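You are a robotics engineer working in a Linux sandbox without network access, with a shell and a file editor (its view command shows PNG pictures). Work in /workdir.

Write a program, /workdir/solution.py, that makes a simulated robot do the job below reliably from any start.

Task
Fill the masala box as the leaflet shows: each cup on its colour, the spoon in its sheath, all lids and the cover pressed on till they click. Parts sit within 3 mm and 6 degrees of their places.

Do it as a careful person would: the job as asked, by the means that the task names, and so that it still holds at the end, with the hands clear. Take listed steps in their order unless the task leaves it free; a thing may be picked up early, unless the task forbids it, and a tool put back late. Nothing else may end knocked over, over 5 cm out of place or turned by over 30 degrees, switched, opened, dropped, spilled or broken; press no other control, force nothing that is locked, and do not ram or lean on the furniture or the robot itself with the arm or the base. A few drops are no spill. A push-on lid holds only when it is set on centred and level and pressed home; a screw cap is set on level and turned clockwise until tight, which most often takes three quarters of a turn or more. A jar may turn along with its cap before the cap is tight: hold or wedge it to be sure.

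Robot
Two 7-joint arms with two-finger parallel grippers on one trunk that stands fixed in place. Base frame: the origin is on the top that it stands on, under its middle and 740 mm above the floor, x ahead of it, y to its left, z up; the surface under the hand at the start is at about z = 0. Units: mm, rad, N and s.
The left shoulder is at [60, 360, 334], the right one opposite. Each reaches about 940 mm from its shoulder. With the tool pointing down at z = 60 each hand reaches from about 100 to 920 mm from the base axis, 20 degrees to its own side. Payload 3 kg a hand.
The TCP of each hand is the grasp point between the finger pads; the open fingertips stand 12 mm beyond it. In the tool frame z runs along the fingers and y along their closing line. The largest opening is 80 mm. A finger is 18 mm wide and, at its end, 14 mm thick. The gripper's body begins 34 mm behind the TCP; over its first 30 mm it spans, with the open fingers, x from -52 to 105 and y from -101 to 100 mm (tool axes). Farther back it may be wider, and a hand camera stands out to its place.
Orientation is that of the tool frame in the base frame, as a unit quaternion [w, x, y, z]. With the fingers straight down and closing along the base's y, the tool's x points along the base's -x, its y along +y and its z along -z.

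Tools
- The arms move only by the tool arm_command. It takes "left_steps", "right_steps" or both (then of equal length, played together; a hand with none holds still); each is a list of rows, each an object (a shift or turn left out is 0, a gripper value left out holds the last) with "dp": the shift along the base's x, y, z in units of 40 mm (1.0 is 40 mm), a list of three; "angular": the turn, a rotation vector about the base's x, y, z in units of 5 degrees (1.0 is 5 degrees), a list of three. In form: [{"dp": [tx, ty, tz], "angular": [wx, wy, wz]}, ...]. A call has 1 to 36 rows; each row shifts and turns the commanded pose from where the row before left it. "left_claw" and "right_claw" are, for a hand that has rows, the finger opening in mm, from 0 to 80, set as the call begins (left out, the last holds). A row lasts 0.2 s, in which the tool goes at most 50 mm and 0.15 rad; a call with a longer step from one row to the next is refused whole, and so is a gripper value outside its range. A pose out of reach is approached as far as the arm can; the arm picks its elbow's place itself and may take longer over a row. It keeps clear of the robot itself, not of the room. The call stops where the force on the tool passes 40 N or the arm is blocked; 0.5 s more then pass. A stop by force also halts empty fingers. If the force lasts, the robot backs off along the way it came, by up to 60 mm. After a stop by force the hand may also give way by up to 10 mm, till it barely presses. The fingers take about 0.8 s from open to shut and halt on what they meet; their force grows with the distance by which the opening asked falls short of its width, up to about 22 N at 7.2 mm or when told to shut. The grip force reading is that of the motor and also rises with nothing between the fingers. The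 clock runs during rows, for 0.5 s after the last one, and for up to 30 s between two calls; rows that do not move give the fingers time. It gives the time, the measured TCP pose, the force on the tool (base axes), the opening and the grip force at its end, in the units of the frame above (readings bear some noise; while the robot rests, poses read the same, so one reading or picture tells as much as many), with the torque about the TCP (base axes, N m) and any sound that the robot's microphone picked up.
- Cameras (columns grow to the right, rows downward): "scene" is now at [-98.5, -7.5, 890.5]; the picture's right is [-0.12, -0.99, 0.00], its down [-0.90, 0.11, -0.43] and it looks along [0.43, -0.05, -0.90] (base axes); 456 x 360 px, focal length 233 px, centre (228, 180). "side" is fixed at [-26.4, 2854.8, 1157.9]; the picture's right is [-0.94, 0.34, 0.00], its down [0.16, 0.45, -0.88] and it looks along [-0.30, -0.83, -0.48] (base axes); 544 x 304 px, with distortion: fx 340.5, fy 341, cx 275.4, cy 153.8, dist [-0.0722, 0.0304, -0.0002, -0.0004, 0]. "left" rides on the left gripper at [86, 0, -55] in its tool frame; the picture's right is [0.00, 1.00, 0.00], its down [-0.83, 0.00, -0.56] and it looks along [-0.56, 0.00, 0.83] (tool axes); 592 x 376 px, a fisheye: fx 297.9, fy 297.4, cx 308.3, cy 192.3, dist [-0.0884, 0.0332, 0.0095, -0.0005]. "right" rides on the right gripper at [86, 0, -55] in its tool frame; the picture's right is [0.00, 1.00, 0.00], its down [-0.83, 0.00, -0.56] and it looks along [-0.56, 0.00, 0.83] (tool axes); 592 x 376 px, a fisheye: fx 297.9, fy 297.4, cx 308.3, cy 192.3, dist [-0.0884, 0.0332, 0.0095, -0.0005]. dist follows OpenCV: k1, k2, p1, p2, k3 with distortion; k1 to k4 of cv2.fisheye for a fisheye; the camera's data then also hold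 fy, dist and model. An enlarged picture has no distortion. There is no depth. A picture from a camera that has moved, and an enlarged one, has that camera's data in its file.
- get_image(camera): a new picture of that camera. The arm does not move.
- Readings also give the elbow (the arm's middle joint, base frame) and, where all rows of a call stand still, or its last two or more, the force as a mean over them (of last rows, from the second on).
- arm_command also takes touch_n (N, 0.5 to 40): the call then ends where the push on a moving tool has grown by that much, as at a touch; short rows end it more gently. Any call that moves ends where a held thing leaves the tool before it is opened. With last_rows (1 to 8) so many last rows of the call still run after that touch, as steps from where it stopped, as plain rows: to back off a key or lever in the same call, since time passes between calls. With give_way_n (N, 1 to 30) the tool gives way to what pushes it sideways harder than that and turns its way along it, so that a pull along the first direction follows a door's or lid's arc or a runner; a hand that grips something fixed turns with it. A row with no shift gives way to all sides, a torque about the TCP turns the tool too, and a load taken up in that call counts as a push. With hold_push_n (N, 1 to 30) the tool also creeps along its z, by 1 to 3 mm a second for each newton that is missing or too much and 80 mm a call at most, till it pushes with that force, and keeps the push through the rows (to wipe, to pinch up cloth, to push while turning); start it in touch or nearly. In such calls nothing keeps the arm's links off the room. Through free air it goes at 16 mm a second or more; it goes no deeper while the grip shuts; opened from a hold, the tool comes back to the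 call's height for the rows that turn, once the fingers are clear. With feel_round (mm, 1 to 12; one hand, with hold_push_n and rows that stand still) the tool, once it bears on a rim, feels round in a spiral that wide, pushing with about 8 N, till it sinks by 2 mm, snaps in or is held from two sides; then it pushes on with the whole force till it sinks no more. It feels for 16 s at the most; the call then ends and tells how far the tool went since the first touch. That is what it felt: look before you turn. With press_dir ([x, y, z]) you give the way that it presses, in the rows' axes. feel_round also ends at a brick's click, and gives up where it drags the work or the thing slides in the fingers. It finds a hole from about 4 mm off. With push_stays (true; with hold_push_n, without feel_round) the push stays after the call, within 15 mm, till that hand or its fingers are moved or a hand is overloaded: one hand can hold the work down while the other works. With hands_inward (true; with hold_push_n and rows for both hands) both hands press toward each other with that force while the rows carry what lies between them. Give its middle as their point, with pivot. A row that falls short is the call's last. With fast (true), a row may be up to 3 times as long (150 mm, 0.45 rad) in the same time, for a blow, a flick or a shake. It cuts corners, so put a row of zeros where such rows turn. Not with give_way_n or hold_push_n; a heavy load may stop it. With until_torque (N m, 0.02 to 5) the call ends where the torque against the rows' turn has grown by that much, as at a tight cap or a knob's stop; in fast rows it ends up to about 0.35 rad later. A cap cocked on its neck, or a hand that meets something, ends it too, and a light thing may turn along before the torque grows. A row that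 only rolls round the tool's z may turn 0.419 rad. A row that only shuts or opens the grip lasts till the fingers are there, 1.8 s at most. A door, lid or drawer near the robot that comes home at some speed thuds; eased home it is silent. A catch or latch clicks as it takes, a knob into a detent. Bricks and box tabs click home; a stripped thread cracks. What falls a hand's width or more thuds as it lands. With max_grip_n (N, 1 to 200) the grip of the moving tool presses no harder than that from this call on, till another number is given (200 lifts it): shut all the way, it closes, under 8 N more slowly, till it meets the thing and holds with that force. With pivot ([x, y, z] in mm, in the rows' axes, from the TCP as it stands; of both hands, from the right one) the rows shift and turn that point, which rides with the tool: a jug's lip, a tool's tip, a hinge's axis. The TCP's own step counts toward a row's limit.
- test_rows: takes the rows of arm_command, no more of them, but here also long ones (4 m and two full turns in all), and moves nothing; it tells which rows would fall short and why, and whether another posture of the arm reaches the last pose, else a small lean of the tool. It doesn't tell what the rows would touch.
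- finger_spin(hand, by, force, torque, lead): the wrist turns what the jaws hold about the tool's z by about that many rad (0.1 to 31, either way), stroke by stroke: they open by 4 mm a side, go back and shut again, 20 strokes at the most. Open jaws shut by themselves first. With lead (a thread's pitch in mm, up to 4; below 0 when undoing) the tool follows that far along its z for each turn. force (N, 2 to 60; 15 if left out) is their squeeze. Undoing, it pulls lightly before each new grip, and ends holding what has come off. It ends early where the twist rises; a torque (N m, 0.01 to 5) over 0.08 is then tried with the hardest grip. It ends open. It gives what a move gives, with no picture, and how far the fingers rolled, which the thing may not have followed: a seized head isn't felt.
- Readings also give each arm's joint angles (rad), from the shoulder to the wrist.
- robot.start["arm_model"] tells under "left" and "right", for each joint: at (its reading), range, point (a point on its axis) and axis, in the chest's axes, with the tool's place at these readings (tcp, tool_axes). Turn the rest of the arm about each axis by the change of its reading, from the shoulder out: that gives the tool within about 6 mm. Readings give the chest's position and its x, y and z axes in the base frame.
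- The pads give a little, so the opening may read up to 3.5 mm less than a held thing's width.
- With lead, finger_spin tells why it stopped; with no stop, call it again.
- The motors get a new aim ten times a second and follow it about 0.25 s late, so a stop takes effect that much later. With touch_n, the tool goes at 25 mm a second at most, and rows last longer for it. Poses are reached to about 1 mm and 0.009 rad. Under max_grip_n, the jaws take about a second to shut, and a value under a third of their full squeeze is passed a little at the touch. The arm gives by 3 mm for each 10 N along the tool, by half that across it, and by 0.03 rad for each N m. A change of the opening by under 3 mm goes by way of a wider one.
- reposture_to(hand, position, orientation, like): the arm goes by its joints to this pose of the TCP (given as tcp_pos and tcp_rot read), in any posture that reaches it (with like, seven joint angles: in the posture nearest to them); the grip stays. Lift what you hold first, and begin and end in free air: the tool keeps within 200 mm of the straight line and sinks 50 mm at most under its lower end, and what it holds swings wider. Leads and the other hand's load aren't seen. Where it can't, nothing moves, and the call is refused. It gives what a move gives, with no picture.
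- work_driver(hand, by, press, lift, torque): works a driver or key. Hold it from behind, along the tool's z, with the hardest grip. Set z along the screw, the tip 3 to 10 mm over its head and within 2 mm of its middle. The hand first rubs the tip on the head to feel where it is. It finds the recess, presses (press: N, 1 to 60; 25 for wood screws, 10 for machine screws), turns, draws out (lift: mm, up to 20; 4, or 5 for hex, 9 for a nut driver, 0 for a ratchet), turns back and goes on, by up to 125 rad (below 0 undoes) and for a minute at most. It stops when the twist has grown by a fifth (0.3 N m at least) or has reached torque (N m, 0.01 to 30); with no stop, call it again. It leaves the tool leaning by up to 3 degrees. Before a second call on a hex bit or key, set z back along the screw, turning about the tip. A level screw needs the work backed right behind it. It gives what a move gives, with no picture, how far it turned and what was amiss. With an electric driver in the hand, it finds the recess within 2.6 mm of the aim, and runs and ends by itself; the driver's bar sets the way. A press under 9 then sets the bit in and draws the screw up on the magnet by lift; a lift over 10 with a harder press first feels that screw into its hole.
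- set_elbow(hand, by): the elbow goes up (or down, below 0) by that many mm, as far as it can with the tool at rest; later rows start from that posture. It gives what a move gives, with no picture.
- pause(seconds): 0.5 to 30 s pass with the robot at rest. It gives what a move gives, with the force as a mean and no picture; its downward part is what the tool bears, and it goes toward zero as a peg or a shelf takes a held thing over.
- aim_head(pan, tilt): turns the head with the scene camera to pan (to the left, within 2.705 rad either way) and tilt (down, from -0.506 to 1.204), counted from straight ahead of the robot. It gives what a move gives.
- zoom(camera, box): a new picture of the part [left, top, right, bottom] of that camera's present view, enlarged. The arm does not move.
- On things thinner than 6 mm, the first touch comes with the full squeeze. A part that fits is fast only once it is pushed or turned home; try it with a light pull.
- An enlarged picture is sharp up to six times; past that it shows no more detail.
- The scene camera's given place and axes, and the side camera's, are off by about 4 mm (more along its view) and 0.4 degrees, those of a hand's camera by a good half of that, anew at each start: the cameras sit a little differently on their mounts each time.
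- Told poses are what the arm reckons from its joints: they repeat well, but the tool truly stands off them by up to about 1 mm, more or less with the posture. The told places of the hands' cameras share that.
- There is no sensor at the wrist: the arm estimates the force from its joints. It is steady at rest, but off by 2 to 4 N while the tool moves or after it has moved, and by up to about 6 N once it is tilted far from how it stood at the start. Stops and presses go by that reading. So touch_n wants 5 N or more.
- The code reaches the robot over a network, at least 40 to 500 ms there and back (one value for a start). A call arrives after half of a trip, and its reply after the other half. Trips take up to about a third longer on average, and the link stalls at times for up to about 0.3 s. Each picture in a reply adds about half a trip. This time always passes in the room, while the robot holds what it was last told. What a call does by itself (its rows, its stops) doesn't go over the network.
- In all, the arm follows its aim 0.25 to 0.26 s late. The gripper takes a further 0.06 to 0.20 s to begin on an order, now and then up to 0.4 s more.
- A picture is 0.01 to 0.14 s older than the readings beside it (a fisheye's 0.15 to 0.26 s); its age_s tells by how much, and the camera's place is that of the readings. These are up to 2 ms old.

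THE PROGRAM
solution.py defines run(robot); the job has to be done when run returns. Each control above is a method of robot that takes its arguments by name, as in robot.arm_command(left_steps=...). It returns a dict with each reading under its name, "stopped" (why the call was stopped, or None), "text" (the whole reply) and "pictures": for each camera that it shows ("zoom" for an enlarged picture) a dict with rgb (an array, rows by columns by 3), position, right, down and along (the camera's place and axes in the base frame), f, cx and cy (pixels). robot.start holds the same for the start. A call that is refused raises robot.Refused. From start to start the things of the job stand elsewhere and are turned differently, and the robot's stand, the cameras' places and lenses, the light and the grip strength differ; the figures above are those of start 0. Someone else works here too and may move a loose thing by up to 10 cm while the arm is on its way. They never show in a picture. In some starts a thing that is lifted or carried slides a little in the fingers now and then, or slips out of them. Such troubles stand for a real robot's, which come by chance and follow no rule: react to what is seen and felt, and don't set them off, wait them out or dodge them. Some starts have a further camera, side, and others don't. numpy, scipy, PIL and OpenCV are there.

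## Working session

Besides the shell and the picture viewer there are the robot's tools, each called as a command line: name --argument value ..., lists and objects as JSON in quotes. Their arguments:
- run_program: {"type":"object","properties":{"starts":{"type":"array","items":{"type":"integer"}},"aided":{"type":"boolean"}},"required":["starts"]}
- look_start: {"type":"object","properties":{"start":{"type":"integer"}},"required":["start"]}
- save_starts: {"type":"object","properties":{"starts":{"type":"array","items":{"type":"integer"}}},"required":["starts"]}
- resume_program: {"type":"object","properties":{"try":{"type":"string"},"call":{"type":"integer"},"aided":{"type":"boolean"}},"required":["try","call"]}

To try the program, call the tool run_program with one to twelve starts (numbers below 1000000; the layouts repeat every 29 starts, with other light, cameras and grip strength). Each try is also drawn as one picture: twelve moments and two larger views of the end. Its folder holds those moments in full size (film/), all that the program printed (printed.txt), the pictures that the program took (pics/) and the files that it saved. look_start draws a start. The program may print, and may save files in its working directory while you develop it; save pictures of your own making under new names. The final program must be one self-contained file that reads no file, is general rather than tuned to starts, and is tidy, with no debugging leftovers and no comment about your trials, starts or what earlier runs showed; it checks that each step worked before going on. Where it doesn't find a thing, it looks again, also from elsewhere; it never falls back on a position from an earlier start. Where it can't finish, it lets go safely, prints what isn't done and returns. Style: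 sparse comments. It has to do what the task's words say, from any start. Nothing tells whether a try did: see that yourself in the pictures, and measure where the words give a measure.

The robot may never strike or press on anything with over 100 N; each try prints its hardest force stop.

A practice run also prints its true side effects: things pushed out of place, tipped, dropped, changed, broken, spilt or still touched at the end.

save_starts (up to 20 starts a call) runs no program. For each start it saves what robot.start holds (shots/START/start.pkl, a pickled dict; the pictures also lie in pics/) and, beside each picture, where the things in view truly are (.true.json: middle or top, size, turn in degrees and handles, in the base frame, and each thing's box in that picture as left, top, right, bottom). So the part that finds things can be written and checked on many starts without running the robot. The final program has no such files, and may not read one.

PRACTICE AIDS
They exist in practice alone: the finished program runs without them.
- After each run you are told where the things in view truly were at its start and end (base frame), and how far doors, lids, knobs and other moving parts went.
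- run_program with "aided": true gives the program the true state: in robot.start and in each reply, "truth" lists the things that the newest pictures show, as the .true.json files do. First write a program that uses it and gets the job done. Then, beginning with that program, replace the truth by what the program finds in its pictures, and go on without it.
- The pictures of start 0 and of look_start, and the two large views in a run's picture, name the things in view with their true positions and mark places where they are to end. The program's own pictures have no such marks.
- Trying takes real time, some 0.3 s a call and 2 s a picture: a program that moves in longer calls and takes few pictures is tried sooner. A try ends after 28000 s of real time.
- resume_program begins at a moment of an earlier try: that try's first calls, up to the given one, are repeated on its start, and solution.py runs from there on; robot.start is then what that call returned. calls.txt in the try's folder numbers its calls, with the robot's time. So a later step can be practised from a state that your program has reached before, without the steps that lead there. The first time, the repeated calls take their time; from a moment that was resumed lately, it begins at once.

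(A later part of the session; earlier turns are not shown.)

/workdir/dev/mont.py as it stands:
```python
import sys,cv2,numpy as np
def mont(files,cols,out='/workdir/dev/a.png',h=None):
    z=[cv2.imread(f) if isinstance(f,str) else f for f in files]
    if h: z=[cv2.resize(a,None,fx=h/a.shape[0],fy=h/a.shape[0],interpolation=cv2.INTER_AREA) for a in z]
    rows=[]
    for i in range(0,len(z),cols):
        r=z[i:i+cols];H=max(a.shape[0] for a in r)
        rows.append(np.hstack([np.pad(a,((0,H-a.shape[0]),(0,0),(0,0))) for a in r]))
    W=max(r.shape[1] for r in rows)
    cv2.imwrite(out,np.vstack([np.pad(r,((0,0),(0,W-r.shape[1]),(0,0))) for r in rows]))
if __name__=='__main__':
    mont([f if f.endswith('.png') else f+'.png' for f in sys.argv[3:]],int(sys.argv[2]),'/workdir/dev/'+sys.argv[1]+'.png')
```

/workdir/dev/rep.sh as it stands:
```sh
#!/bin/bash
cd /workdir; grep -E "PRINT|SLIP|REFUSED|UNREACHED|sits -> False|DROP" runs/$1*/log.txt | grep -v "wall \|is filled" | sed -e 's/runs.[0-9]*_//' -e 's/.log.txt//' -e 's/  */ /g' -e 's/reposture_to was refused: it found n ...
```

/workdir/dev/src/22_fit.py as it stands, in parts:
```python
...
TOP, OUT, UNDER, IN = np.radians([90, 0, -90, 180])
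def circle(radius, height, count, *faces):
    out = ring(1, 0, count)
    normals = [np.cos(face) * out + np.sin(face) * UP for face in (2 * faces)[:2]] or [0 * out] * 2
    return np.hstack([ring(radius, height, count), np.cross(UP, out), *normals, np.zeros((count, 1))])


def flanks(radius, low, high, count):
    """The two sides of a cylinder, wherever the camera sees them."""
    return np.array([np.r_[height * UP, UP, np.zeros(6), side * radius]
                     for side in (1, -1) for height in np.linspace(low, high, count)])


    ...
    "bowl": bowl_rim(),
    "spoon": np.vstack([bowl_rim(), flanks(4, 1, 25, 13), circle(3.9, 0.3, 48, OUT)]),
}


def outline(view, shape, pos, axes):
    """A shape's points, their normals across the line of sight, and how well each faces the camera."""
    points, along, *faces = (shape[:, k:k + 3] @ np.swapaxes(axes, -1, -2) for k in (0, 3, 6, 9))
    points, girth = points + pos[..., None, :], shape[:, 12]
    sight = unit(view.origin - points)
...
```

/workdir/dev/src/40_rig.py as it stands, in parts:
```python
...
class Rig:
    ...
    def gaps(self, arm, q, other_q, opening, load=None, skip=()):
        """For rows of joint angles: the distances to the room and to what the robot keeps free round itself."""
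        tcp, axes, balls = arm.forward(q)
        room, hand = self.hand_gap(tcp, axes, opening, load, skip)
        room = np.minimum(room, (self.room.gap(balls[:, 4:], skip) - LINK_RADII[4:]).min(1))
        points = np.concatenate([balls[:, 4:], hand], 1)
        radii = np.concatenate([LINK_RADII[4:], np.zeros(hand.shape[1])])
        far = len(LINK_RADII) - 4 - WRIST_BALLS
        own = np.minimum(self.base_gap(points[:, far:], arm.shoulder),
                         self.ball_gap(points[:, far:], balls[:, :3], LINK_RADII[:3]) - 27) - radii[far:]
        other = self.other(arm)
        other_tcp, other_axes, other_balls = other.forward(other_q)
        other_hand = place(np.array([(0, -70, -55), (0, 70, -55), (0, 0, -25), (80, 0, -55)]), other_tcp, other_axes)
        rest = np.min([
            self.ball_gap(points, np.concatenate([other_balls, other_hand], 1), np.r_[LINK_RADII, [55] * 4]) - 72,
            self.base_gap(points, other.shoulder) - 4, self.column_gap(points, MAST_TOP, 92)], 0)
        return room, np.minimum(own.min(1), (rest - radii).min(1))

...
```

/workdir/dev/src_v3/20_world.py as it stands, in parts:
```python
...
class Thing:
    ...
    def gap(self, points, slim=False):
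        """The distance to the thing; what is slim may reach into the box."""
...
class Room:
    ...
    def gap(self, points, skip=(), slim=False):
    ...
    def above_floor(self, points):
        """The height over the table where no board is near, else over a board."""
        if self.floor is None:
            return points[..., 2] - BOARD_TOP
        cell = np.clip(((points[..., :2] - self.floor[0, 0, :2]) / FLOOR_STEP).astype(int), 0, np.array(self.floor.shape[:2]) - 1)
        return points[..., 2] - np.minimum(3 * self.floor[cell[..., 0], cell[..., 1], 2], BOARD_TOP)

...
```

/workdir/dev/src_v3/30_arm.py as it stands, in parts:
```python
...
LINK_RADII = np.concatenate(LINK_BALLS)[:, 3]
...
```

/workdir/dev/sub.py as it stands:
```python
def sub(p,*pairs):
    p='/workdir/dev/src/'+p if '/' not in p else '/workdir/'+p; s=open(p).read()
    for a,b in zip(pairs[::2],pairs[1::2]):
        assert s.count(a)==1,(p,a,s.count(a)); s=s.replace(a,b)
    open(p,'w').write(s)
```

```bash
cd /workdir; cat dev/shots.py dev/t35.py dev/t36.py; cat dev/data.py | head -60; du -sh runs; df -h /workdir | tail -1
```

```text
exec(open('/workdir/dev/data.py').read())
def shots(run):
    run=sorted(_g.glob(f'/workdir/runs/{run}*'),key=len)[0] if not run.startswith('/') else run
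    out={}
    with open(run+'/shots.pkl','rb') as f:
        while True:
            try: d=pickle.load(f)
            except EOFError: break
            out[d['n']]=d
    return out
def sview(d):
    p=dict(d['pic'],rgb=cv2.imdecode(d['pic']['rgb'],1)); tcp,axes=d['pose']; o,c=Eyes.told(p)
    if d['mount'] is not None: o,c=o+axes@d['mount'][:3],turn(axes@d['mount'][3:])@c
    v=View(p,o,c).without(place(b,tcp,axes) for b in hand_bodies(d['opening'])); v.rgb*=d['balance']; return v
def sjob(d):
    job=Job(Fake(0)); job.room.things=[Thing(**t) for t in d['things']]; job.seated=d['seated']; job.rig.pose=lambda arm:d['pose']
    arm=[a for a in job.rig.arms if a.name==d['arm']][0]; arm.load=d['load'] and Thing(**d['load']); arm.opening=d['opening']; arm.mount=d['mount']
    return job,arm
def bgr(v): return np.ascontiguousarray(v.rgb[...,::-1].clip(0,255).astype('u1'))
# accuracy of measure / measure_load on saved zoom shots; usage: t35.py srcdir
import sys
src=open('/workdir/dev/core.py').read().replace('dev/src/',f'dev/{sys.argv[1]}/')
exec(open('/workdir/dev/shots.py').read().replace("exec(open('/workdir/dev/data.py').read())","exec(open('/workdir/dev/data.py').read().replace(\"exec(open('/workdir/dev/core.py').read())\",'exec(src)'))"))
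NAMES={'box':'masala box','lid':'cup lid','spoon':'spice spoon','cover':'window cover'}
def err(t,T):
    c=[u for u in T if u['name']==NAMES.get(t.kind,f'{t.spice} cup')]
    if not c: return None
    h=18.5 if t.kind=='capped' else SIZE[t.kind][1]/2
    u=min(c,key=lambda u:np.linalg.norm(t.at(h)-u['centre'])); return t.at(h)-u['centre'],np.degrees(t.tilt)-u['tilt']
R={}
for run in sorted(_g.glob('/workdir/runs/016_*')):
    S=shots(run); log=open(run+'/log.txt').read().split('\n')
    for l in log:
        if 'measure_load' in l or 'measure -> <lid' in l:
            n=int(l[1:].split()[0]); d=S[n]; job,arm=sjob(d); v=sview(d)
            if 'measure_load' in l:
                job.measure_load(arm,v); t=arm.load.carried(*d['pose']); key='held '+t.kind
            else:
                p=np.array(l.split('<lid [')[1].split(']')[0].split(),float); t=min(job.room.all('lid'),key=lambda t:apart(t.pos,p)); t=settle(v,t,10); key='lid'
            e=err(t,d['truth'])
            if e and np.linalg.norm(e[0])<15: R.setdefault(key,[]).append([*(e[0]@d['pose'][1]),e[1],t.score])
for k,r in R.items():
    r=np.array(r); print(k,len(r),'mean',r.mean(0),'sd',r.std(0),'max',np.abs(r[:,:4]).max(0),'minscore %.2f'%r[:,4].min())
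exec(open('/workdir/dev/shots.py').read())
# sits on saved shots
R=[]
_fit=fit
def fit(*a,**k):
    global last
    last=_fit(*a,**k); return last
for run in sorted(_g.glob('/workdir/runs/016_*')):
    S=shots(run)
    for l in open(run+'/log.txt'):
        if 'sits ->' in l and '<cover' not in l:
            n=int(l[1:].split()[0]); d=S[n]; job,arm=sjob(d); v=sview(d); job.eyes.close=lambda *a:v
            kind,sp=l.split('<')[1].split()[:2]; box=job.one('box'); b=Berth(box,SHEATH if kind=='spoon' else SEATS[sp])
            t=Thing(kind,b.foot,box.axes); ok=job.sits(arm,t,b)
            R.append((kind=='spoon',ok,last.score,apart(last.at(40),b.foot),np.degrees(last.tilt)))
R=np.array(R,float)
for m in (R[:,0]==1,R[:,0]==0): print(m.sum(),R[m].mean(0),R[m].min(0),R[m].max(0))
# steep put-down geometry
for kind in ('lid','capped'):
  for h,c in holds(kind):
    w=Berth(Thing('spot',np.zeros(3))).ways(h)[3]; t=h.carried(w.end,w.axes)
    w2=Berth(Thing('spot',np.zeros(3))).way(h,w.axes)
    print(kind,round(pitch_of(h)),'tilt %.0f'%np.degrees(t.tilt),'tool %.0f'%np.degrees(between(w.axes[:,2],-UP)),'low %.1f'%t.hull()[:,2].min(),'body %.0f'%place(HAND_BODY,w.end,w.axes)[:,2].min(),np.abs(w2.axes-w.axes).max().round(3))
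exec(open('/workdir/dev/core.py').read())
RUNS=sorted(_g.glob('/workdir/runs/01[12]_start*'))
def dset(r): return pickle.load(open(r+'/data.pkl','rb'))
def mkview(d):
    p=d['pic']; v=View(p,np.array(p['position']),np.array([p['right'],p['down'],p['along']]).T).without([place(b,*d['pose']) for b in hand_bodies(d['opening'])])
    if v.fisheye is not None:
        c=np.median(v.colour(place(np.array([(11,s*(d['opening']/2+y),z) for s in (1,-1) for y in np.linspace(13,20,5) for z in np.linspace(-16,-24,5)],float),*d['pose'])),0); v.rgb*=c.mean()/c
    return v
def full_truth(D):
    seen={}
    for T in [d['truth'] for d in D]+[all_truth(D[0]['layout'])]:
        for t in T or []:
            if not any(u['name']==t['name'] and np.linalg.norm(np.subtract(u['centre'],t['centre']))<8 for u in seen.values()): seen[len(seen)]=t
    return list(seen.values())
sys.path.insert(0,'/workdir/dev')
from mont import mont
def draw(v,t,shape=None,k=1,im=None,col=(0,255,0)):
    if im is None: im=cv2.resize(v.rgb[...,::-1].clip(0,255).astype('u1'),None,fx=k,fy=k,interpolation=cv2.INTER_CUBIC)
    P,n,seen=outline(v,SHAPES[t.kind] if shape is None else shape,t.pos,t.axes); uv=v.project(P); ok=v.sample(v.clear,uv)>.5
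    for p,s,o in zip(uv,seen,ok):
        if s>.3: cv2.circle(im,tuple((((p+.5)*k-.5)*8).round().astype(int).tolist()),8,col if o else (0,0,255),-1,cv2.LINE_AA,3)
    return im
def crop(im,c,h):
    c=np.round(c).astype(int); return np.pad(im,((h,h),(h,h),(0,0)))[max(c[1],0):max(c[1],0)+2*h,max(c[0],0):max(c[0],0)+2*h]
5.1G	runs
/dev/vda        252G  7.8G   74G  10% /
```

```bash
cd /workdir; (time python dev/t35.py src) 2>&1 | tail -12 & (python dev/t35.py src_v3 2>&1 | tail -8 > /tmp/v3.txt); wait; cat /tmp/v3.txt
```

```text
held spoon 10 mean [-0.08 -0.13 -0.27  0.1   0.66] sd [0.65 0.57 0.35 0.52 0.11] max [1.58 1.11 0.85 0.85] minscore 0.49
lid 59 mean [-0.24 -0.08  0.5   0.01  0.71] sd [0.53 0.57 0.25 0.11 0.06] max [1.41 1.49 1.25 0.57] minscore 0.51
held lid 54 mean [-0.17  0.01 -0.14  0.5   0.67] sd [0.65 0.64 0.56 0.82 0.08] max [2.44 1.5  1.94 5.51] minscore 0.44
held capped 58 mean [ 0.17  0.02 -0.19  0.55  0.65] sd [0.66 0.63 0.88 1.1  0.07] max [1.8  1.28 5.15 7.69] minscore 0.51

real	0m45.517s
user	0m44.600s
sys	0m0.501s
held spoon 10 mean [-0.08 -0.13 -0.27  0.1   0.66] sd [0.65 0.57 0.35 0.52 0.11] max [1.58 1.11 0.85 0.85] minscore 0.49
lid 59 mean [-0.24 -0.08  0.5   0.01  0.71] sd [0.53 0.56 0.25 0.11 0.06] max [1.4  1.49 1.25 0.57] minscore 0.51
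held lid 54 mean [-0.19  0.01 -0.12  0.46  0.67] sd [0.65 0.65 0.56 0.65 0.07] max [2.43 1.51 1.94 4.08] minscore 0.45
held capped 58 mean [ 0.16  0.04 -0.28  0.4   0.65] sd [0.66 0.64 0.52 0.56 0.07] max [1.8  1.3  1.47 3.  ] minscore 0.51
```

```bash
cd /workdir; diff dev/src_v3/22_fit.py dev/src/22_fit.py; cat dev/core.py | head -40
```

```text
34c34,36
<     "lid": np.vstack([LID_TOP, circle(29.67, 0, 12, OUT), circle(26.9, 1.3, 8, IN)]),
---
>     "lid": np.vstack([LID_TOP, circle(29.67, 0, 12, OUT), circle(26.9, 1.3, 8, IN), circle(29.6, 0, 28, UNDER),
>                       circle(27.7, 0, 32, UNDER), circle(24.5, 8, 24, UNDER), circle(6.7, 9, 10, UNDER),
>                       circle(4.7, 7, 10, UNDER)]),
37c39,40
<                          circle(26.6, 26.4, 24, -0.7), flanks(26.6, 2, 18, 5), flanks(6.6, 44, 51, 3)]),
---
>                          circle(26.6, 26.4, 24, -0.7), circle(24.3, 0, 40, UNDER),
>                          flanks(26.6, 2, 18, 5), flanks(6.6, 44, 51, 3)]),
import glob as _g, pickle, time, os, sys
for _f in sorted(_g.glob('/workdir/dev/src/*.py')): exec(compile(open(_f).read(),_f,'exec'))
np.set_printoptions(precision=2,suppress=True,linewidth=160)
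def truth_things(T):
    out=[]
    for t in T:
        k={'masala box':'box','cup lid':'lid','spice spoon':'spoon','window cover':'cover'}.get(t['name'],'cup' if t['name'].endswith(' cup') else None)
        if k: out.append(Thing(k,np.array(t['centre'])-[0,0,SIZE[k][1]/2],axes=rot(2,np.radians(t['yaw']+90)),spice=t['name'].split()[0] if k=='cup' else None))
    return out
def all_truth(s):
    import json
    seen={}
    for f in _g.glob(f'/workdir/shots/{s%29}/pics/*.true.json'):
        for t in json.load(open(f))['things']: seen[(t['name'],tuple(t['centre']))]=t
    return list(seen.values())
OFFS={s:0 for s in (0,7,11,20,23)}; OFFS.update({s:-200 for s in (2,6,10,14,15,18,22,24,25)}); OFFS[27]=-150
def truth_room(s):
    o=OFFS.get(s%29,-100); dx=-50 if s%29==27 else 0
    return Room(truth_things(all_truth(s)),800+dx,-720+o,(545+dx,-255+o,165+o))
class Fake:
    Refused=RuntimeError
    def __init__(s,n): s.start=pickle.load(open(f'/workdir/shots/{n}/start.pkl','rb'))
def which_start(robot):
    p=np.array(robot.start['left_tcp_pos'])
    box=[t for t in robot.start['truth'] if t['name']=='salt cup'][0]['centre']
    return min(range(29),key=lambda s:np.linalg.norm(np.array([t for t in all_truth(s) if t['name']=='salt cup'][0]['centre'])-box))
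def extra(s): return [l for l in s['text'].split('\n') if not l.startswith(('left_','right_','chest','head','time','left j','right j'))]
def park(rig,arm):
    p=np.array([380,560,380.]) if arm.name=='left' else np.array([390,-470,400.])
    rig.travel(arm,rig.postures(arm,[Approach(tool_down(0),p,p)],nearness=0)[0][2])
def keep(name,r,cam,rig=None):
    p=r['pictures'][cam]
    cv2.imwrite(name+'.png',p['rgb'][...,::-1])
    pickle.dump(dict(pic=p,truth=r.get('truth'),state=rig and {k:v for k,v in rig.state.items() if k!='pictures'}),open(name+'.pkl','wb'))
    return p
```

```bash
cd /workdir; cp -r dev/src dev/src_v4; python - <<'P'
import sys; sys.path.insert(0,'dev')
from sub import sub
sub('22_fit.py','''circle(26.9, 1.3, 8, IN), circle(29.6, 0, 28, UNDER),
                      circle(27.7, 0, 32, UNDER), circle(24.5, 8, 24, UNDER), circle(6.7, 9, 10, UNDER),
                      circle(4.7, 7, 10, UNDER)]),''','circle(26.9, 1.3, 8, IN)]),',
'''circle(26.6, 26.4, 24, -0.7), circle(24.3, 0, 40, UNDER),
                         flanks(26.6, 2, 18, 5), flanks(6.6, 44, 51, 3)]),''','circle(26.6, 26.4, 24, -0.7), flanks(26.6, 2, 18, 5), flanks(6.6, 44, 51, 3)]),',
'''circle(3.9, 0.3, 48, OUT)]),
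}
''','''circle(3.9, 0.3, 48, OUT)]),
}
UNDERSIDES = {
    "lid": np.vstack([circle(29.6, 0, 28, UNDER), circle(27.7, 0, 32, UNDER), circle(24.5, 8, 24, UNDER),
                      circle(6.7, 9, 10, UNDER), circle(4.7, 7, 10, UNDER)]),
    "capped": circle(24.3, 0, 40, UNDER),
}
''')
sub('40_rig.py','''        room = np.minimum(room, (self.room.gap(balls[:, 4:], skip) - LINK_RADII[4:]).min(1))
''','''        links = np.minimum(self.room.gap(balls[:, 4:], skip), self.room.above_floor(balls[:, 4:])) - LINK_RADII[4:]
        room = np.minimum(room, links.min(1))
''')
P
dev/build.sh debug
```

```text
1769 lines
```

run_program --starts '[1001,1002,1003,1004,1005,1006,1007,1008,1009,1010,1011,1012]'

```text
start 1001: the program ran to its end; ended at 640 s after 428 calls; force stops 0; side effects: none; picture: runs/021_start1001/film.png
truly, at the start (base frame, mm): masala box middle [334.0, -256.0, 33.0], turned 15.0 degrees; salt cup middle [562.0, 36.0, 19.0], turned 80.0 degrees; turmeric cup middle [174.0, 72.0, 19.0], turned -19.0 degrees; pepper cup middle [324.0, 229.0, 19.0], turned -127.0 degrees; chilli cup middle [463.0, -19.0, 31.0], turned -19.0 degrees; cardamom cup middle [545.0, 147.0, 25.0], turned -150.0 degrees; coriander cup middle [378.0, 75.0, 31.0], turned 6.0 degrees; fenugreek cup middle [374.0, -64.0, 31.0], turned 76.0 degrees; spice spoon middle [252.0, -55.0, 41.0], turned -90.0 degrees; cup lid middle [177.0, 194.0, 12.0], turned 87.0 degrees; cup lid middle [268.0, 59.0, 24.0], turned 57.0 degrees; cup lid middle [458.0, 241.0, 12.0], turned -43.0 degrees; cup lid middle [193.0, -46.0, 19.0], turned 77.0 degrees; cup lid middle [164.0, -488.0, 12.0], turned 45.0 degrees; cup lid middle [341.0, -450.0, 24.0], turned -102.0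 degrees; cup lid middle [265.0, -680.0, 24.0], turned -104.0 degrees
truly, at the end (base frame, mm): masala box middle [333.0, -256.0, 33.0], turned 11.0 degrees; salt cup middle [333.0, -255.0, 23.0], turned 55.0 degrees; turmeric cup middle [396.0, -243.0, 23.0], turned -38.0 degrees; pepper cup middle [354.0, -196.0, 23.0], turned 144.0 degrees; chilli cup middle [291.0, -208.0, 23.0], turned -28.0 degrees; cardamom cup middle [271.0, -268.0, 23.0], turned 128.0 degrees; coriander cup middle [312.0, -316.0, 23.0], turned -33.0 degrees; fenugreek cup middle [375.0, -304.0, 23.0], turned 6.0 degrees; spice spoon middle [317.0, -173.0, 33.0], turned 10.0 degrees; cup lid middle [375.0, -304.0, 46.0], turned 58.0 degrees; cup lid middle [291.0, -208.0, 46.0], turned 37.0 degrees; cup lid middle [333.0, -255.0, 46.0], turned -59.0 degrees; cup lid middle [354.0, -196.0, 46.0], turned 28.0 degrees; cup lid middle [312.0, -316.0, 46.0], turned 116.0 degrees; cup lid middle [271.0, -268.0, 46.0], turned -113.0 degrees; cup lid middle [396.0, -243.0, 46.0], turned -63.0 degrees
The masala box is filled and closed.
wall 1076 cpu 95 calls 428 rss 192

start 1002: the program ran to its end; ended at 555 s after 403 calls; force stops 0; side effects: none; picture: runs/021_start1002/film.png
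truly, at the start (base frame, mm): masala box middle [389.0, -159.0, 33.0], turned 178.0 degrees; salt cup middle [487.0, 5.0, 31.0], turned -90.0 degrees; turmeric cup middle [208.0, -82.0, 19.0], turned 130.0 degrees; pepper cup middle [414.0, 109.0, 31.0], turned 74.0 degrees; chilli cup middle [324.0, -5.0, 31.0], turned -166.0 degrees; cardamom cup middle [487.0, 205.0, 31.0], turned -90.0 degrees; coriander cup middle [325.0, 221.0, 31.0], turned -178.0 degrees; fenugreek cup middle [583.0, 141.0, 19.0], turned 65.0 degrees; spice spoon middle [252.0, -5.0, 41.0], turned -90.0 degrees; cup lid middle [487.0, 291.0, 12.0], turned -49.0 degrees; cup lid middle [323.0, 119.0, 24.0], turned 118.0 degrees; cup lid middle [207.0, 243.0, 19.0], turned -46.0 degrees; cup lid middle [224.0, 59.0, 24.0], turned -2.0 degrees; cup lid middle [196.0, -219.0, 12.0], turned -31.0 degrees; cup lid middle [344.0, -315.0, 20.0], turned 91.0 degrees; cup lid middle [299.0, -653.0, 12.0], turned 144.0 degrees
truly, at the end (base frame, mm): masala box middle [389.0, -159.0, 33.0], turned 178.0 degrees; salt cup middle [389.0, -160.0, 23.0], turned -92.0 degrees; turmeric cup middle [325.0, -157.0, 23.0], turned -162.0 degrees; pepper cup middle [356.0, -214.0, 23.0], turned 142.0 degrees; chilli cup middle [420.0, -216.0, 23.0], turned -177.0 degrees; cardamom cup middle [453.0, -161.0, 23.0], turned 108.0 degrees; coriander cup middle [423.0, -104.0, 23.0], turned 160.0 degrees; fenugreek cup middle [359.0, -103.0, 23.0], turned 44.0 degrees; spice spoon middle [386.0, -244.0, 33.0], turned 178.0 degrees; cup lid middle [389.0, -160.0, 46.0], turned -55.0 degrees; cup lid middle [453.0, -161.0, 46.0], turned -24.0 degrees; cup lid middle [423.0, -104.0, 46.0], turned -67.0 degrees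; cup lid middle [420.0, -216.0, 46.0], turned -3.0 degrees; cup lid middle [356.0, -214.0, 46.0], turned 27.0 degrees; cup lid middle [325.0, -157.0, 46.0], turned -131.0 degrees; cup lid middle [359.0, -103.0, 46.0], turned 152.0 degrees
The masala box is filled and closed.
wall 931 cpu 73 calls 403 rss 190

start 1003: the program ran to its end; ended at 654 s after 411 calls; force stops 0; side effects: none; picture: runs/021_start1003/film.png
truly, at the start (base frame, mm): masala box middle [366.0, -117.0, 33.0], turned 2.0 degrees; salt cup middle [563.0, 196.0, 19.0], turned 55.0 degrees; turmeric cup middle [363.0, 331.0, 19.0], turned 169.0 degrees; pepper cup middle [517.0, 341.0, 19.0], turned -52.0 degrees; chilli cup middle [176.0, 205.0, 19.0], turned -98.0 degrees; cardamom cup middle [468.0, 145.0, 31.0], turned 47.0 degrees; coriander cup middle [265.0, 334.0, 19.0], turned 24.0 degrees; fenugreek cup middle [308.0, 68.0, 31.0], turned -36.0 degrees; cup lid middle [192.0, 73.0, 18.0], turned -103.0 degrees; cup lid middle [375.0, 225.0, 24.0], turned 173.0 degrees; cup lid middle [398.0, 49.0, 24.0], turned 104.0 degrees; cup lid middle [195.0, -30.0, 12.0], turned -133.0 degrees; cup lid middle [230.0, -419.0, 24.0], turned -27.0 degrees; cup lid middle [271.0, -604.0, 20.0], turned 36.0 degrees; window cover middle [412.0, -407.0, 30.0], turned 0.0 degrees; masala leaflet middle [642.0, -145.0, 133.0], turned -90.0 degrees
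truly, at the end (base frame, mm): masala box middle [364.0, -117.0, 33.0], turned -2.0 degrees; salt cup middle [364.0, -116.0, 23.0], turned 49.0 degrees; turmeric cup middle [428.0, -119.0, 23.0], turned -163.0 degrees; pepper cup middle [398.0, -62.0, 23.0], turned -154.0 degrees; chilli cup middle [334.0, -60.0, 23.0], turned -100.0 degrees; cardamom cup middle [301.0, -114.0, 23.0], turned -4.0 degrees; coriander cup middle [331.0, -171.0, 23.0], turned 92.0 degrees; fenugreek cup middle [395.0, -173.0, 23.0], turned 22.0 degrees; spice spoon middle [367.0, -32.0, 33.0], turned -1.0 degrees; cup lid middle [428.0, -119.0, 46.0], turned -136.0 degrees; cup lid middle [334.0, -60.0, 46.0], turned 131.0 degrees; cup lid middle [364.0, -116.0, 46.0], turned 106.0 degrees; cup lid middle [398.0, -62.0, 46.0], turned 137.0 degrees; cup lid middle [331.0, -171.0, 46.0], turned 45.0 degrees; cup lid middle [395.0, -173.0, 46.0], turned 132.0 degrees; cup lid middle [301.0, -114.0, 46.0], turned 36.0 degrees
The masala box is filled and closed.
wall 1060 cpu 80 calls 408 rss 190

start 1004: the program ran to its end; ended at 699 s after 404 calls; force stops 0; side effects: none; picture: runs/021_start1004/film.png
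truly, at the start (base frame, mm): masala box middle [372.0, -245.0, 33.0], turned -90.0 degrees; salt cup middle [323.0, -101.0, 27.0], turned 30.0 degrees; turmeric cup middle [337.0, 50.0, 31.0], turned 138.0 degrees; pepper cup middle [219.0, 19.0, 31.0], turned 14.0 degrees; chilli cup middle [316.0, 157.0, 31.0], turned -168.0 degrees; cardamom cup middle [554.0, 142.0, 19.0], turned -135.0 degrees; coriander cup middle [232.0, 110.0, 31.0], turned -170.0 degrees; fenugreek cup middle [492.0, 51.0, 31.0], turned 83.0 degrees; spice spoon middle [252.0, -55.0, 41.0], turned -90.0 degrees; cup lid middle [526.0, 236.0, 12.0], turned 173.0 degrees; cup lid middle [435.0, 249.0, 12.0], turned 171.0 degrees; cup lid middle [175.0, 203.0, 12.0], turned -111.0 degrees; cup lid middle [170.0, -146.0, 12.0], turned -125.0 degrees; cup lid middle [195.0, -294.0, 12.0], turned 31.0 degrees; cup lid middle [155.0, -596.0, 12.0], turned -119.0 degrees; cup lid middle [363.0, -414.0, 24.0], turned -55.0 degrees
truly, at the end (base frame, mm): masala box middle [373.0, -245.0, 33.0], turned -90.0 degrees; salt cup middle [373.0, -244.0, 23.0], turned 33.0 degrees; turmeric cup middle [373.0, -309.0, 23.0], turned -11.0 degrees; pepper cup middle [428.0, -276.0, 23.0], turned -136.0 degrees; chilli cup middle [429.0, -212.0, 23.0], turned 162.0 degrees; cardamom cup middle [373.0, -181.0, 23.0], turned -25.0 degrees; coriander cup middle [318.0, -213.0, 23.0], turned -120.0 degrees; fenugreek cup middle [318.0, -276.0, 23.0], turned 63.0 degrees; spice spoon middle [458.0, -245.0, 33.0], turned -91.0 degrees; cup lid middle [429.0, -212.0, 46.0], turned -177.0 degrees; cup lid middle [373.0, -244.0, 46.0], turned -48.0 degrees; cup lid middle [373.0, -309.0, 46.0], turned 69.0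 degrees; cup lid middle [428.0, -276.0, 46.0], turned 35.0 degrees; cup lid middle [318.0, -213.0, 46.0], turned 121.0 degrees; cup lid middle [318.0, -276.0, 46.0], turned -29.0 degrees; cup lid middle [373.0, -181.0, 46.0], turned 95.0 degrees
The masala box is filled and closed.
wall 1089 cpu 85 calls 404 rss 190

start 1005: the program ran to its end; ended at 662 s after 405 calls; force stops 0; side effects: none; picture: runs/021_start1005/film.png
truly, at the start (base frame, mm): masala box middle [379.0, -142.0, 33.0], turned -91.0 degrees; salt cup middle [489.0, 227.0, 31.0], turned 37.0 degrees; turmeric cup middle [159.0, 182.0, 19.0], turned -46.0 degrees; pepper cup middle [390.0, 13.0, 31.0], turned 69.0 degrees; chilli cup middle [545.0, 144.0, 26.0], turned 175.0 degrees; cardamom cup middle [585.0, 272.0, 19.0], turned -140.0 degrees; coriander cup middle [302.0, 317.0, 19.0], turned 53.0 degrees; fenugreek cup middle [210.0, -94.0, 19.0], turned 151.0 degrees; spice spoon middle [252.0, 25.0, 41.0], turned -91.0 degrees; cup lid middle [331.0, 234.0, 24.0], turned -91.0 degrees; cup lid middle [331.0, 156.0, 24.0], turned -91.0 degrees; cup lid middle [440.0, 340.0, 12.0], turned -15.0 degrees; cup lid middle [160.0, 35.0, 12.0], turned 5.0 degrees; cup lid middle [288.0, -633.0, 12.0], turned -3.0 degrees; cup lid middle [229.0, -325.0, 24.0], turned -49.0 degrees; cup lid middle [206.0, -617.0, 12.0], turned -22.0 degrees
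truly, at the end (base frame, mm): masala box middle [379.0, -141.0, 33.0], turned -91.0 degrees; salt cup middle [379.0, -140.0, 23.0], turned -4.0 degrees; turmeric cup middle [379.0, -205.0, 23.0], turned 83.0 degrees; pepper cup middle [435.0, -174.0, 23.0], turned -102.0 degrees; chilli cup middle [436.0, -109.0, 23.0], turned -146.0 degrees; cardamom cup middle [381.0, -76.0, 23.0], turned -101.0 degrees; coriander cup middle [325.0, -108.0, 23.0], turned 23.0 degrees; fenugreek cup middle [323.0, -172.0, 23.0], turned 160.0 degrees; spice spoon middle [464.0, -142.0, 33.0], turned -92.0 degrees; cup lid middle [379.0, -205.0, 46.0], turned 79.0 degrees; cup lid middle [436.0, -109.0, 46.0], turned -101.0 degrees; cup lid middle [379.0, -140.0, 46.0], turned -115.0 degrees; cup lid middle [435.0, -174.0, 46.0], turned -176.0 degrees; cup lid middle [381.0, -76.0, 46.0], turned -127.0 degrees; cup lid middle [325.0, -108.0, 46.0], turned -169.0 degrees; cup lid middle [323.0, -172.0, 46.0], turned 78.0 degrees
The masala box is filled and closed.
wall 1017 cpu 74 calls 402 rss 190

start 1006: the program ran to its end; ended at 808 s after 449 calls; force stops 0; side effects: none; picture: runs/021_start1006/film.png
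truly, at the start (base frame, mm): masala box middle [294.0, -45.0, 33.0], turned 42.0 degrees; salt cup middle [494.0, 169.0, 31.0], turned -173.0 degrees; turmeric cup middle [408.0, 155.0, 31.0], turned -90.0 degrees; pepper cup middle [534.0, 434.0, 19.0], turned -50.0 degrees; chilli cup middle [238.0, 226.0, 31.0], turned -45.0 degrees; cardamom cup middle [238.0, 434.0, 19.0], turned 176.0 degrees; coriander cup middle [365.0, 333.0, 31.0], turned -69.0 degrees; fenugreek cup middle [324.0, 170.0, 31.0], turned -105.0 degrees; cup lid middle [375.0, 443.0, 12.0], turned -38.0 degrees; cup lid middle [412.0, 246.0, 24.0], turned 175.0 degrees; cup lid middle [203.0, 326.0, 20.0], turned -87.0 degrees; cup lid middle [494.0, 273.0, 24.0], turned 0.0 degrees; cup lid middle [174.0, -249.0, 12.0], turned 7.0 degrees; cup lid middle [265.0, -385.0, 24.0], turned 104.0 degrees; cup lid middle [300.0, -522.0, 12.0], turned 74.0 degrees; window cover middle [418.0, -345.0, 30.0], turned -90.0 degrees
truly, at the end (base frame, mm): masala box middle [293.0, -45.0, 33.0], turned 38.0 degrees; salt cup middle [292.0, -44.0, 23.0], turned -155.0 degrees; turmeric cup middle [343.0, -5.0, 23.0], turned 173.0 degrees; pepper cup middle [284.0, 19.0, 23.0], turned -133.0 degrees; chilli cup middle [234.0, -21.0, 23.0], turned -87.0 degrees; cardamom cup middle [243.0, -84.0, 23.0], turned -36.0 degrees; coriander cup middle [302.0, -109.0, 23.0], turned 128.0 degrees; fenugreek cup middle [351.0, -69.0, 23.0], turned -177.0 degrees; spice spoon middle [241.0, 23.0, 33.0], turned 38.0 degrees; cup lid middle [284.0, 19.0, 46.0], turned -151.0 degrees; cup lid middle [234.0, -21.0, 46.0], turned 143.0 degrees; cup lid middle [302.0, -109.0, 46.0], turned 91.0 degrees; cup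 lid middle [292.0, -44.0, 46.0], turned 26.0 degrees; cup lid middle [243.0, -84.0, 46.0], turned -174.0 degrees; cup lid middle [343.0, -5.0, 46.0], turned -23.0 degrees; cup lid middle [351.0, -69.0, 46.0], turned 112.0 degrees
The masala box is filled and closed.
wall 1283 cpu 85 calls 449 rss 188

start 1007: the program ran to its end; ended at 850 s after 545 calls; force stops 0; side effects: none; picture: runs/021_start1007/film.png
truly, at the start (base frame, mm): masala box middle [400.0, -158.0, 33.0], turned -87.0 degrees; salt cup middle [406.0, 190.0, 31.0], turned -13.0 degrees; turmeric cup middle [580.0, 214.0, 19.0], turned 179.0 degrees; pepper cup middle [170.0, 230.0, 19.0], turned -51.0 degrees; chilli cup middle [229.0, 149.0, 31.0], turned -95.0 degrees; cardamom cup middle [566.0, 293.0, 19.0], turned 5.0 degrees; coriander cup middle [225.0, 337.0, 19.0], turned 33.0 degrees; fenugreek cup middle [460.0, 97.0, 31.0], turned 80.0 degrees; spice spoon middle [252.0, 45.0, 41.0], turned -90.0 degrees; cup lid middle [261.0, 233.0, 24.0], turned -123.0 degrees; cup lid middle [440.0, 336.0, 12.0], turned 100.0 degrees; cup lid middle [570.0, 117.0, 12.0], turned 87.0 degrees; cup lid middle [401.0, 18.0, 24.0], turned 77.0 degrees; cup lid middle [213.0, -40.0, 12.0], turned 171.0 degrees; cup lid middle [207.0, -308.0, 19.0], turned -162.0 degrees; window cover middle [424.0, -494.0, 30.0], turned -76.0 degrees
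truly, at the end (base frame, mm): masala box middle [399.0, -154.0, 33.0], turned -93.0 degrees; salt cup middle [400.0, -154.0, 23.0], turned -36.0 degrees; turmeric cup middle [396.0, -219.0, 23.0], turned -34.0 degrees; pepper cup middle [454.0, -189.0, 23.0], turned -93.0 degrees; chilli cup middle [456.0, -126.0, 23.0], turned -88.0 degrees; cardamom cup middle [403.0, -91.0, 23.0], turned -148.0 degrees; coriander cup middle [346.0, -120.0, 23.0], turned 82.0 degrees; fenugreek cup middle [343.0, -184.0, 23.0], turned 127.0 degrees; spice spoon middle [484.0, -158.0, 33.0], turned -93.0 degrees; cup lid middle [396.0, -219.0, 46.0], turned -36.0 degrees; cup lid middle [456.0, -126.0, 46.0], turned 177.0 degrees; cup lid middle [403.0, -91.0, 46.0], turned -96.0 degrees; cup lid middle [400.0, -154.0, 46.0], turned 61.0 degrees; cup lid middle [454.0, -189.0, 46.0], turned 68.0 degrees; cup lid middle [346.0, -120.0, 46.0], turned -149.0 degrees; cup lid middle [343.0, -184.0, 46.0], turned -125.0 degrees
The masala box is filled and closed.
wall 1314 cpu 114 calls 545 rss 190

start 1008: the program ran to its end; ended at 607 s after 400 calls; force stops 0; side effects: none; picture: runs/021_start1008/film.png
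truly, at the start (base frame, mm): masala box middle [372.0, -245.0, 33.0], turned -90.0 degrees; salt cup middle [447.0, -104.0, 26.0], turned 84.0 degrees; turmeric cup middle [177.0, 199.0, 19.0], turned -16.0 degrees; pepper cup middle [327.0, -73.0, 31.0], turned 170.0 degrees; chilli cup middle [437.0, 96.0, 31.0], turned 103.0 degrees; cardamom cup middle [521.0, 188.0, 31.0], turned 32.0 degrees; coriander cup middle [576.0, 78.0, 19.0], turned -70.0 degrees; fenugreek cup middle [165.0, -269.0, 19.0], turned -134.0 degrees; spice spoon middle [252.0, -55.0, 41.0], turned -90.0 degrees; cup lid middle [329.0, 155.0, 24.0], turned -90.0 degrees; cup lid middle [281.0, 251.0, 12.0], turned -63.0 degrees; cup lid middle [166.0, -86.0, 12.0], turned -167.0 degrees; cup lid middle [257.0, 18.0, 24.0], turned -62.0 degrees; cup lid middle [212.0, -453.0, 23.0], turned 162.0 degrees; cup lid middle [308.0, -390.0, 21.0], turned -94.0 degrees; cup lid middle [185.0, -656.0, 12.0], turned 142.0 degrees
truly, at the end (base frame, mm): masala box middle [372.0, -245.0, 33.0], turned -90.0 degrees; salt cup middle [372.0, -246.0, 23.0], turned 66.0 degrees; turmeric cup middle [372.0, -309.0, 23.0], turned 44.0 degrees; pepper cup middle [427.0, -277.0, 23.0], turned 19.0 degrees; chilli cup middle [427.0, -214.0, 23.0], turned -17.0 degrees; cardamom cup middle [372.0, -181.0, 23.0], turned 162.0 degrees; coriander cup middle [316.0, -213.0, 23.0], turned -57.0 degrees; fenugreek cup middle [316.0, -277.0, 23.0], turned -84.0 degrees; spice spoon middle [457.0, -245.0, 33.0], turned -89.0 degrees; cup lid middle [427.0, -277.0, 46.0], turned 110.0 degrees; cup lid middle [372.0, -181.0, 46.0], turned 27.0 degrees; cup lid middle [427.0, -214.0, 46.0], turned 73.0 degrees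; cup lid middle [372.0, -246.0, 46.0], turned 14.0 degrees; cup lid middle [316.0, -277.0, 46.0], turned -66.0 degrees; cup lid middle [316.0, -213.0, 46.0], turned -24.0 degrees; cup lid middle [372.0, -309.0, 46.0], turned -135.0 degrees
The masala box is filled and closed.
wall 1037 cpu 73 calls 400 rss 190

start 1009: the program ran to its end; ended at 713 s after 391 calls; force stops 0; side effects: none; picture: runs/021_start1009/film.png
truly, at the start (base frame, mm): masala box middle [390.0, -72.0, 33.0], turned -88.0 degrees; salt cup middle [501.0, 418.0, 25.0], turned -54.0 degrees; turmeric cup middle [383.0, 175.0, 31.0], turned 42.0 degrees; pepper cup middle [497.0, 121.0, 31.0], turned 83.0 degrees; chilli cup middle [239.0, 440.0, 19.0], turned 90.0 degrees; cardamom cup middle [571.0, 325.0, 19.0], turned 1.0 degrees; coriander cup middle [373.0, 451.0, 19.0], turned -135.0 degrees; fenugreek cup middle [169.0, 257.0, 19.0], turned 169.0 degrees; cup lid middle [415.0, 310.0, 24.0], turned 178.0 degrees; cup lid middle [329.0, 277.0, 24.0], turned -90.0 degrees; cup lid middle [265.0, 361.0, 24.0], turned 81.0 degrees; cup lid middle [252.0, 265.0, 24.0], turned -90.0 degrees; cup lid middle [185.0, -233.0, 18.0], turned -77.0 degrees; cup lid middle [207.0, -58.0, 12.0], turned 128.0 degrees; cup lid middle [266.0, -402.0, 24.0], turned 26.0 degrees; window cover middle [472.0, -419.0, 30.0], turned -80.0 degrees
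truly, at the end (base frame, mm): masala box middle [390.0, -71.0, 33.0], turned -88.0 degrees; salt cup middle [390.0, -71.0, 23.0], turned -94.0 degrees; turmeric cup middle [391.0, -136.0, 23.0], turned 144.0 degrees; pepper cup middle [446.0, -103.0, 23.0], turned 84.0 degrees; chilli cup middle [444.0, -37.0, 23.0], turned 1.0 degrees; cardamom cup middle [388.0, -8.0, 23.0], turned -118.0 degrees; coriander cup middle [333.0, -41.0, 23.0], turned 156.0 degrees; fenugreek cup middle [335.0, -105.0, 23.0], turned 140.0 degrees; spice spoon middle [475.0, -69.0, 33.0], turned -89.0 degrees; cup lid middle [390.0, -71.0, 46.0], turned 140.0 degrees; cup lid middle [444.0, -37.0, 46.0], turned -139.0 degrees; cup lid middle [333.0, -41.0, 46.0], turned 52.0 degrees; cup lid middle [391.0, -136.0, 46.0], turned 2.0 degrees; cup lid middle [335.0, -105.0, 46.0], turned -155.0 degrees; cup lid middle [446.0, -103.0, 46.0], turned 141.0 degrees; cup lid middle [388.0, -8.0, 46.0], turned -82.0 degrees
The masala box is filled and closed.
wall 1117 cpu 70 calls 391 rss 190

start 1010: the program ran to its end; ended at 611 s after 389 calls; force stops 0; side effects: none; picture: runs/021_start1010/film.png
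truly, at the start (base frame, mm): masala box middle [419.0, -226.0, 33.0], turned 81.0 degrees; salt cup middle [465.0, 45.0, 31.0], turned 117.0 degrees; turmeric cup middle [288.0, -3.0, 31.0], turned -7.0 degrees; pepper cup middle [580.0, 64.0, 19.0], turned -22.0 degrees; chilli cup middle [385.0, 246.0, 19.0], turned 139.0 degrees; cardamom cup middle [264.0, 214.0, 26.0], turned 148.0 degrees; coriander cup middle [490.0, 224.0, 25.0], turned -79.0 degrees; fenugreek cup middle [199.0, 50.0, 25.0], turned 123.0 degrees; spice spoon middle [252.0, -55.0, 41.0], turned -90.0 degrees; cup lid middle [583.0, 149.0, 12.0], turned 22.0 degrees; cup lid middle [329.0, 77.0, 24.0], turned -90.0 degrees; cup lid middle [165.0, -121.0, 12.0], turned 81.0 degrees; cup lid middle [192.0, -231.0, 12.0], turned -7.0 degrees; cup lid middle [479.0, -391.0, 21.0], turned 105.0 degrees; cup lid middle [250.0, -339.0, 12.0], turned 35.0 degrees; cup lid middle [232.0, -699.0, 19.0], turned 144.0 degrees
truly, at the end (base frame, mm): masala box middle [418.0, -225.0, 33.0], turned 81.0 degrees; salt cup middle [417.0, -225.0, 23.0], turned 58.0 degrees; turmeric cup middle [428.0, -163.0, 23.0], turned -76.0 degrees; pepper cup middle [367.0, -185.0, 23.0], turned -31.0 degrees; chilli cup middle [358.0, -249.0, 23.0], turned 151.0 degrees; cardamom cup middle [408.0, -288.0, 23.0], turned 152.0 degrees; coriander cup middle [469.0, -265.0, 23.0], turned -78.0 degrees; fenugreek cup middle [477.0, -202.0, 23.0], turned 6.0 degrees; spice spoon middle [334.0, -213.0, 33.0], turned 84.0 degrees; cup lid middle [417.0, -225.0, 46.0], turned -36.0 degrees; cup lid middle [358.0, -249.0, 46.0], turned -119.0 degrees; cup lid middle [367.0, -185.0, 46.0], turned 72.0 degrees; cup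 lid middle [428.0, -163.0, 46.0], turned -106.0 degrees; cup lid middle [469.0, -265.0, 46.0], turned 95.0 degrees; cup lid middle [477.0, -202.0, 46.0], turned 176.0 degrees; cup lid middle [408.0, -288.0, 46.0], turned 175.0 degrees
The masala box is filled and closed.
wall 1029 cpu 72 calls 385 rss 190

start 1011: the program ran to its end; ended at 603 s after 410 calls; force stops 0; side effects: none; picture: runs/021_start1011/film.png
truly, at the start (base frame, mm): masala box middle [394.0, -231.0, 33.0], turned -97.0 degrees; salt cup middle [459.0, 50.0, 31.0], turned -158.0 degrees; turmeric cup middle [163.0, 8.0, 19.0], turned 69.0 degrees; pepper cup middle [419.0, -43.0, 31.0], turned 1.0 degrees; chilli cup middle [526.0, 180.0, 31.0], turned 122.0 degrees; cardamom cup middle [572.0, 25.0, 19.0], turned 112.0 degrees; coriander cup middle [325.0, -43.0, 31.0], turned -140.0 degrees; fenugreek cup middle [284.0, 74.0, 31.0], turned 9.0 degrees; spice spoon middle [252.0, -55.0, 41.0], turned -90.0 degrees; cup lid middle [429.0, 247.0, 12.0], turned 159.0 degrees; cup lid middle [332.0, 233.0, 12.0], turned -76.0 degrees; cup lid middle [184.0, 179.0, 12.0], turned 92.0 degrees; cup lid middle [215.0, -134.0, 12.0], turned -39.0 degrees; cup lid middle [179.0, -292.0, 12.0], turned -158.0 degrees; cup lid middle [252.0, -402.0, 24.0], turned -47.0 degrees; cup lid middle [169.0, -652.0, 12.0], turned 50.0 degrees
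truly, at the end (base frame, mm): masala box middle [395.0, -232.0, 33.0], turned -97.0 degrees; salt cup middle [394.0, -232.0, 23.0], turned -156.0 degrees; turmeric cup middle [387.0, -295.0, 23.0], turned 102.0 degrees; pepper cup middle [445.0, -272.0, 23.0], turned 124.0 degrees; chilli cup middle [454.0, -208.0, 23.0], turned 56.0 degrees; cardamom cup middle [404.0, -169.0, 23.0], turned -156.0 degrees; coriander cup middle [343.0, -194.0, 23.0], turned -139.0 degrees; fenugreek cup middle [336.0, -257.0, 23.0], turned -39.0 degrees; spice spoon middle [479.0, -243.0, 33.0], turned -97.0 degrees; cup lid middle [454.0, -208.0, 46.0], turned 82.0 degrees; cup lid middle [404.0, -169.0, 46.0], turned -44.0 degrees; cup lid middle [387.0, -295.0, 46.0], turned -176.0 degrees; cup lid middle [394.0, -232.0, 46.0], turned 13.0 degrees; cup lid middle [343.0, -194.0, 46.0], turned -136.0 degrees; cup lid middle [445.0, -272.0, 46.0], turned 66.0 degrees; cup lid middle [336.0, -257.0, 46.0], turned 142.0 degrees
The masala box is filled and closed.
wall 1017 cpu 75 calls 410 rss 191

start 1012: the program ran to its end; ended at 754 s after 486 calls; force stops 0; side effects: none; picture: runs/021_start1012/film.png
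truly, at the start (base frame, mm): masala box middle [403.0, -164.0, 33.0], turned -96.0 degrees; salt cup middle [487.0, 21.0, 31.0], turned 142.0 degrees; turmeric cup middle [571.0, 169.0, 19.0], turned -178.0 degrees; pepper cup middle [418.0, 181.0, 31.0], turned 129.0 degrees; chilli cup middle [161.0, 227.0, 19.0], turned 7.0 degrees; cardamom cup middle [419.0, 340.0, 19.0], turned 57.0 degrees; coriander cup middle [333.0, 243.0, 31.0], turned -105.0 degrees; fenugreek cup middle [166.0, 154.0, 19.0], turned 169.0 degrees; spice spoon middle [252.0, 45.0, 41.0], turned -90.0 degrees; cup lid middle [267.0, 354.0, 12.0], turned -42.0 degrees; cup lid middle [216.0, -55.0, 12.0], turned 20.0 degrees; cup lid middle [571.0, 292.0, 12.0], turned 21.0 degrees; cup lid middle [176.0, 35.0, 12.0], turned -174.0 degrees; cup lid middle [207.0, -343.0, 21.0], turned -94.0 degrees; cup lid middle [162.0, -487.0, 12.0], turned -113.0 degrees; cup lid middle [205.0, -611.0, 18.0], turned -92.0 degrees
truly, at the end (base frame, mm): masala box middle [403.0, -165.0, 33.0], turned -96.0 degrees; salt cup middle [402.0, -165.0, 23.0], turned 136.0 degrees; turmeric cup middle [396.0, -229.0, 23.0], turned 76.0 degrees; pepper cup middle [455.0, -202.0, 23.0], turned -86.0 degrees; chilli cup middle [461.0, -139.0, 23.0], turned 112.0 degrees; cardamom cup middle [409.0, -101.0, 23.0], turned -179.0 degrees; coriander cup middle [351.0, -127.0, 23.0], turned -121.0 degrees; fenugreek cup middle [345.0, -191.0, 23.0], turned -86.0 degrees; spice spoon middle [487.0, -173.0, 33.0], turned -96.0 degrees; cup lid middle [409.0, -101.0, 46.0], turned 63.0 degrees; cup lid middle [455.0, -202.0, 46.0], turned -146.0 degrees; cup lid middle [402.0, -165.0, 46.0], turned 5.0 degrees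; cup lid middle [345.0, -191.0, 46.0], turned -90.0 degrees; cup lid middle [351.0, -127.0, 46.0], turned 170.0 degrees; cup lid middle [396.0, -229.0, 46.0], turned -9.0 degrees; cup lid middle [461.0, -139.0, 46.0], turned -28.0 degrees
The masala box is filled and closed.
wall 1173 cpu 97 calls 486 rss 190
```

```bash
cd /workdir; dev/rep.sh 021; ls runs/021_start1001; grep -c "heard" runs/021*/log.txt
```

```text
start1003:[301 472] REFUSED left noway [0.17, 0.21, 0.35, 1.58, -0.14, 1.4, 0.6] [1.01, 1.15, 0.54, 0.9, -0.25, 1.16, 1.7] [615.3 87.2 421.6] [ 248.1 
start1003:[302 474] REFUSED left noway [0.61, 0.68, 0.42, 1.24, -0.18, 1.28, 1.14] [1.01, 1.15, 0.54, 0.9, -0.25, 1.16, 1.7] [ 508.3 -219.5 294.5] [ 2
start1003:[303 475] REFUSED left noway [0.82, 0.92, 0.47, 1.06, -0.2, 1.23, 1.41] [1.01, 1.15, 0.54, 0.9, -0.25, 1.16, 1.7] [ 389.8 -336.6 216.4] [ 24
start1003:[303 475] PRINT fenugreek cup capped and seated: noway
start1005:[291 471] REFUSED right noway [-0.04, 0.08, 0.98, 2.73, -0.96, -0.17, -2.59] [0.57, -0.18, 0.59, 2.77, -0.82, 0.55, -1.08] [235.2 62. 171.9]
start1005:[291 471] REFUSED right noway [-0.04, 0.08, 0.98, 2.73, -0.96, -0.17, -2.59] [0.26, -0.05, 0.79, 2.75, -0.89, 0.19, -1.84] [235.2 62. 171.9]
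start1005:[320 521] REFUSED right noway [0.7, 1.04, -1.58, 2.72, 1.15, 1.29, -0.68] [2.23, -0.9, -1.47, 2.74, -0.89, 1.06, 1.25] [ 212.7 -633.3 118.4]
start1007:[195 302] UNREACHED left way [169.2 230. 57.7] lean 30 yaw -50 [-1.07, 1.25, 1.66, 2.85, -0.99, 1.63, 0.85]
start1007:[195 302] PRINT pepper cup capped and seated: the left arm cannot get there
start1007:[224 354] UNREACHED left way [169.6 229.3 58.2] lean 30 yaw -50 [2.08, -1.29, -1.49, 2.84, -1.0, 1.66, 0.87]
start1007:[224 354] PRINT pepper cup capped and seated: the left arm cannot get there
start1010:[293 458] REFUSED left noway [0.88, 0.35, 0.12, 2.21, -0.08, 0.59, 0.32] [1.05, 0.75, 0.23, 1.59, 0.14, 0.74, 1.82] [ 359.7 -104.9 122.4] [ 
start1010:[294 460] REFUSED left noway [0.96, 0.55, 0.18, 1.9, 0.02, 0.66, 1.07] [1.05, 0.75, 0.23, 1.59, 0.14, 0.74, 1.82] [ 324. -224.1 120.8] [ 264
start1010:[295 461] REFUSED left noway [1.01, 0.65, 0.19, 1.74, 0.09, 0.7, 1.44] [1.05, 0.75, 0.23, 1.59, 0.14, 0.74, 1.82] [ 297. -277.8 119.6] [ 264
start1010:[374 594] REFUSED right noway [-0.83, -0.12, 0.38, 2.55, 0.02, 0.96, -0.12] [-1.4, 0.25, 1.73, 2.53, -0.25, 0.94, 0.35] [ 409.2 -533. 194.3]
start1012:[266 393] PRINT cardamom cup capped and seated: the right arm cannot get there
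calls.txt
film
film.png
log.txt
pics
printed.txt
shots.pkl
solution.py
runs/021_start1001/log.txt:8
runs/021_start1002/log.txt:8
runs/021_start1003/log.txt:8
runs/021_start1004/log.txt:8
runs/021_start1005/log.txt:8
runs/021_start1006/log.txt:8
runs/021_start1007/log.txt:9
runs/021_start1008/log.txt:8
runs/021_start1009/log.txt:8
runs/021_start1010/log.txt:8
runs/021_start1011/log.txt:8
runs/021_start1012/log.txt:8
```

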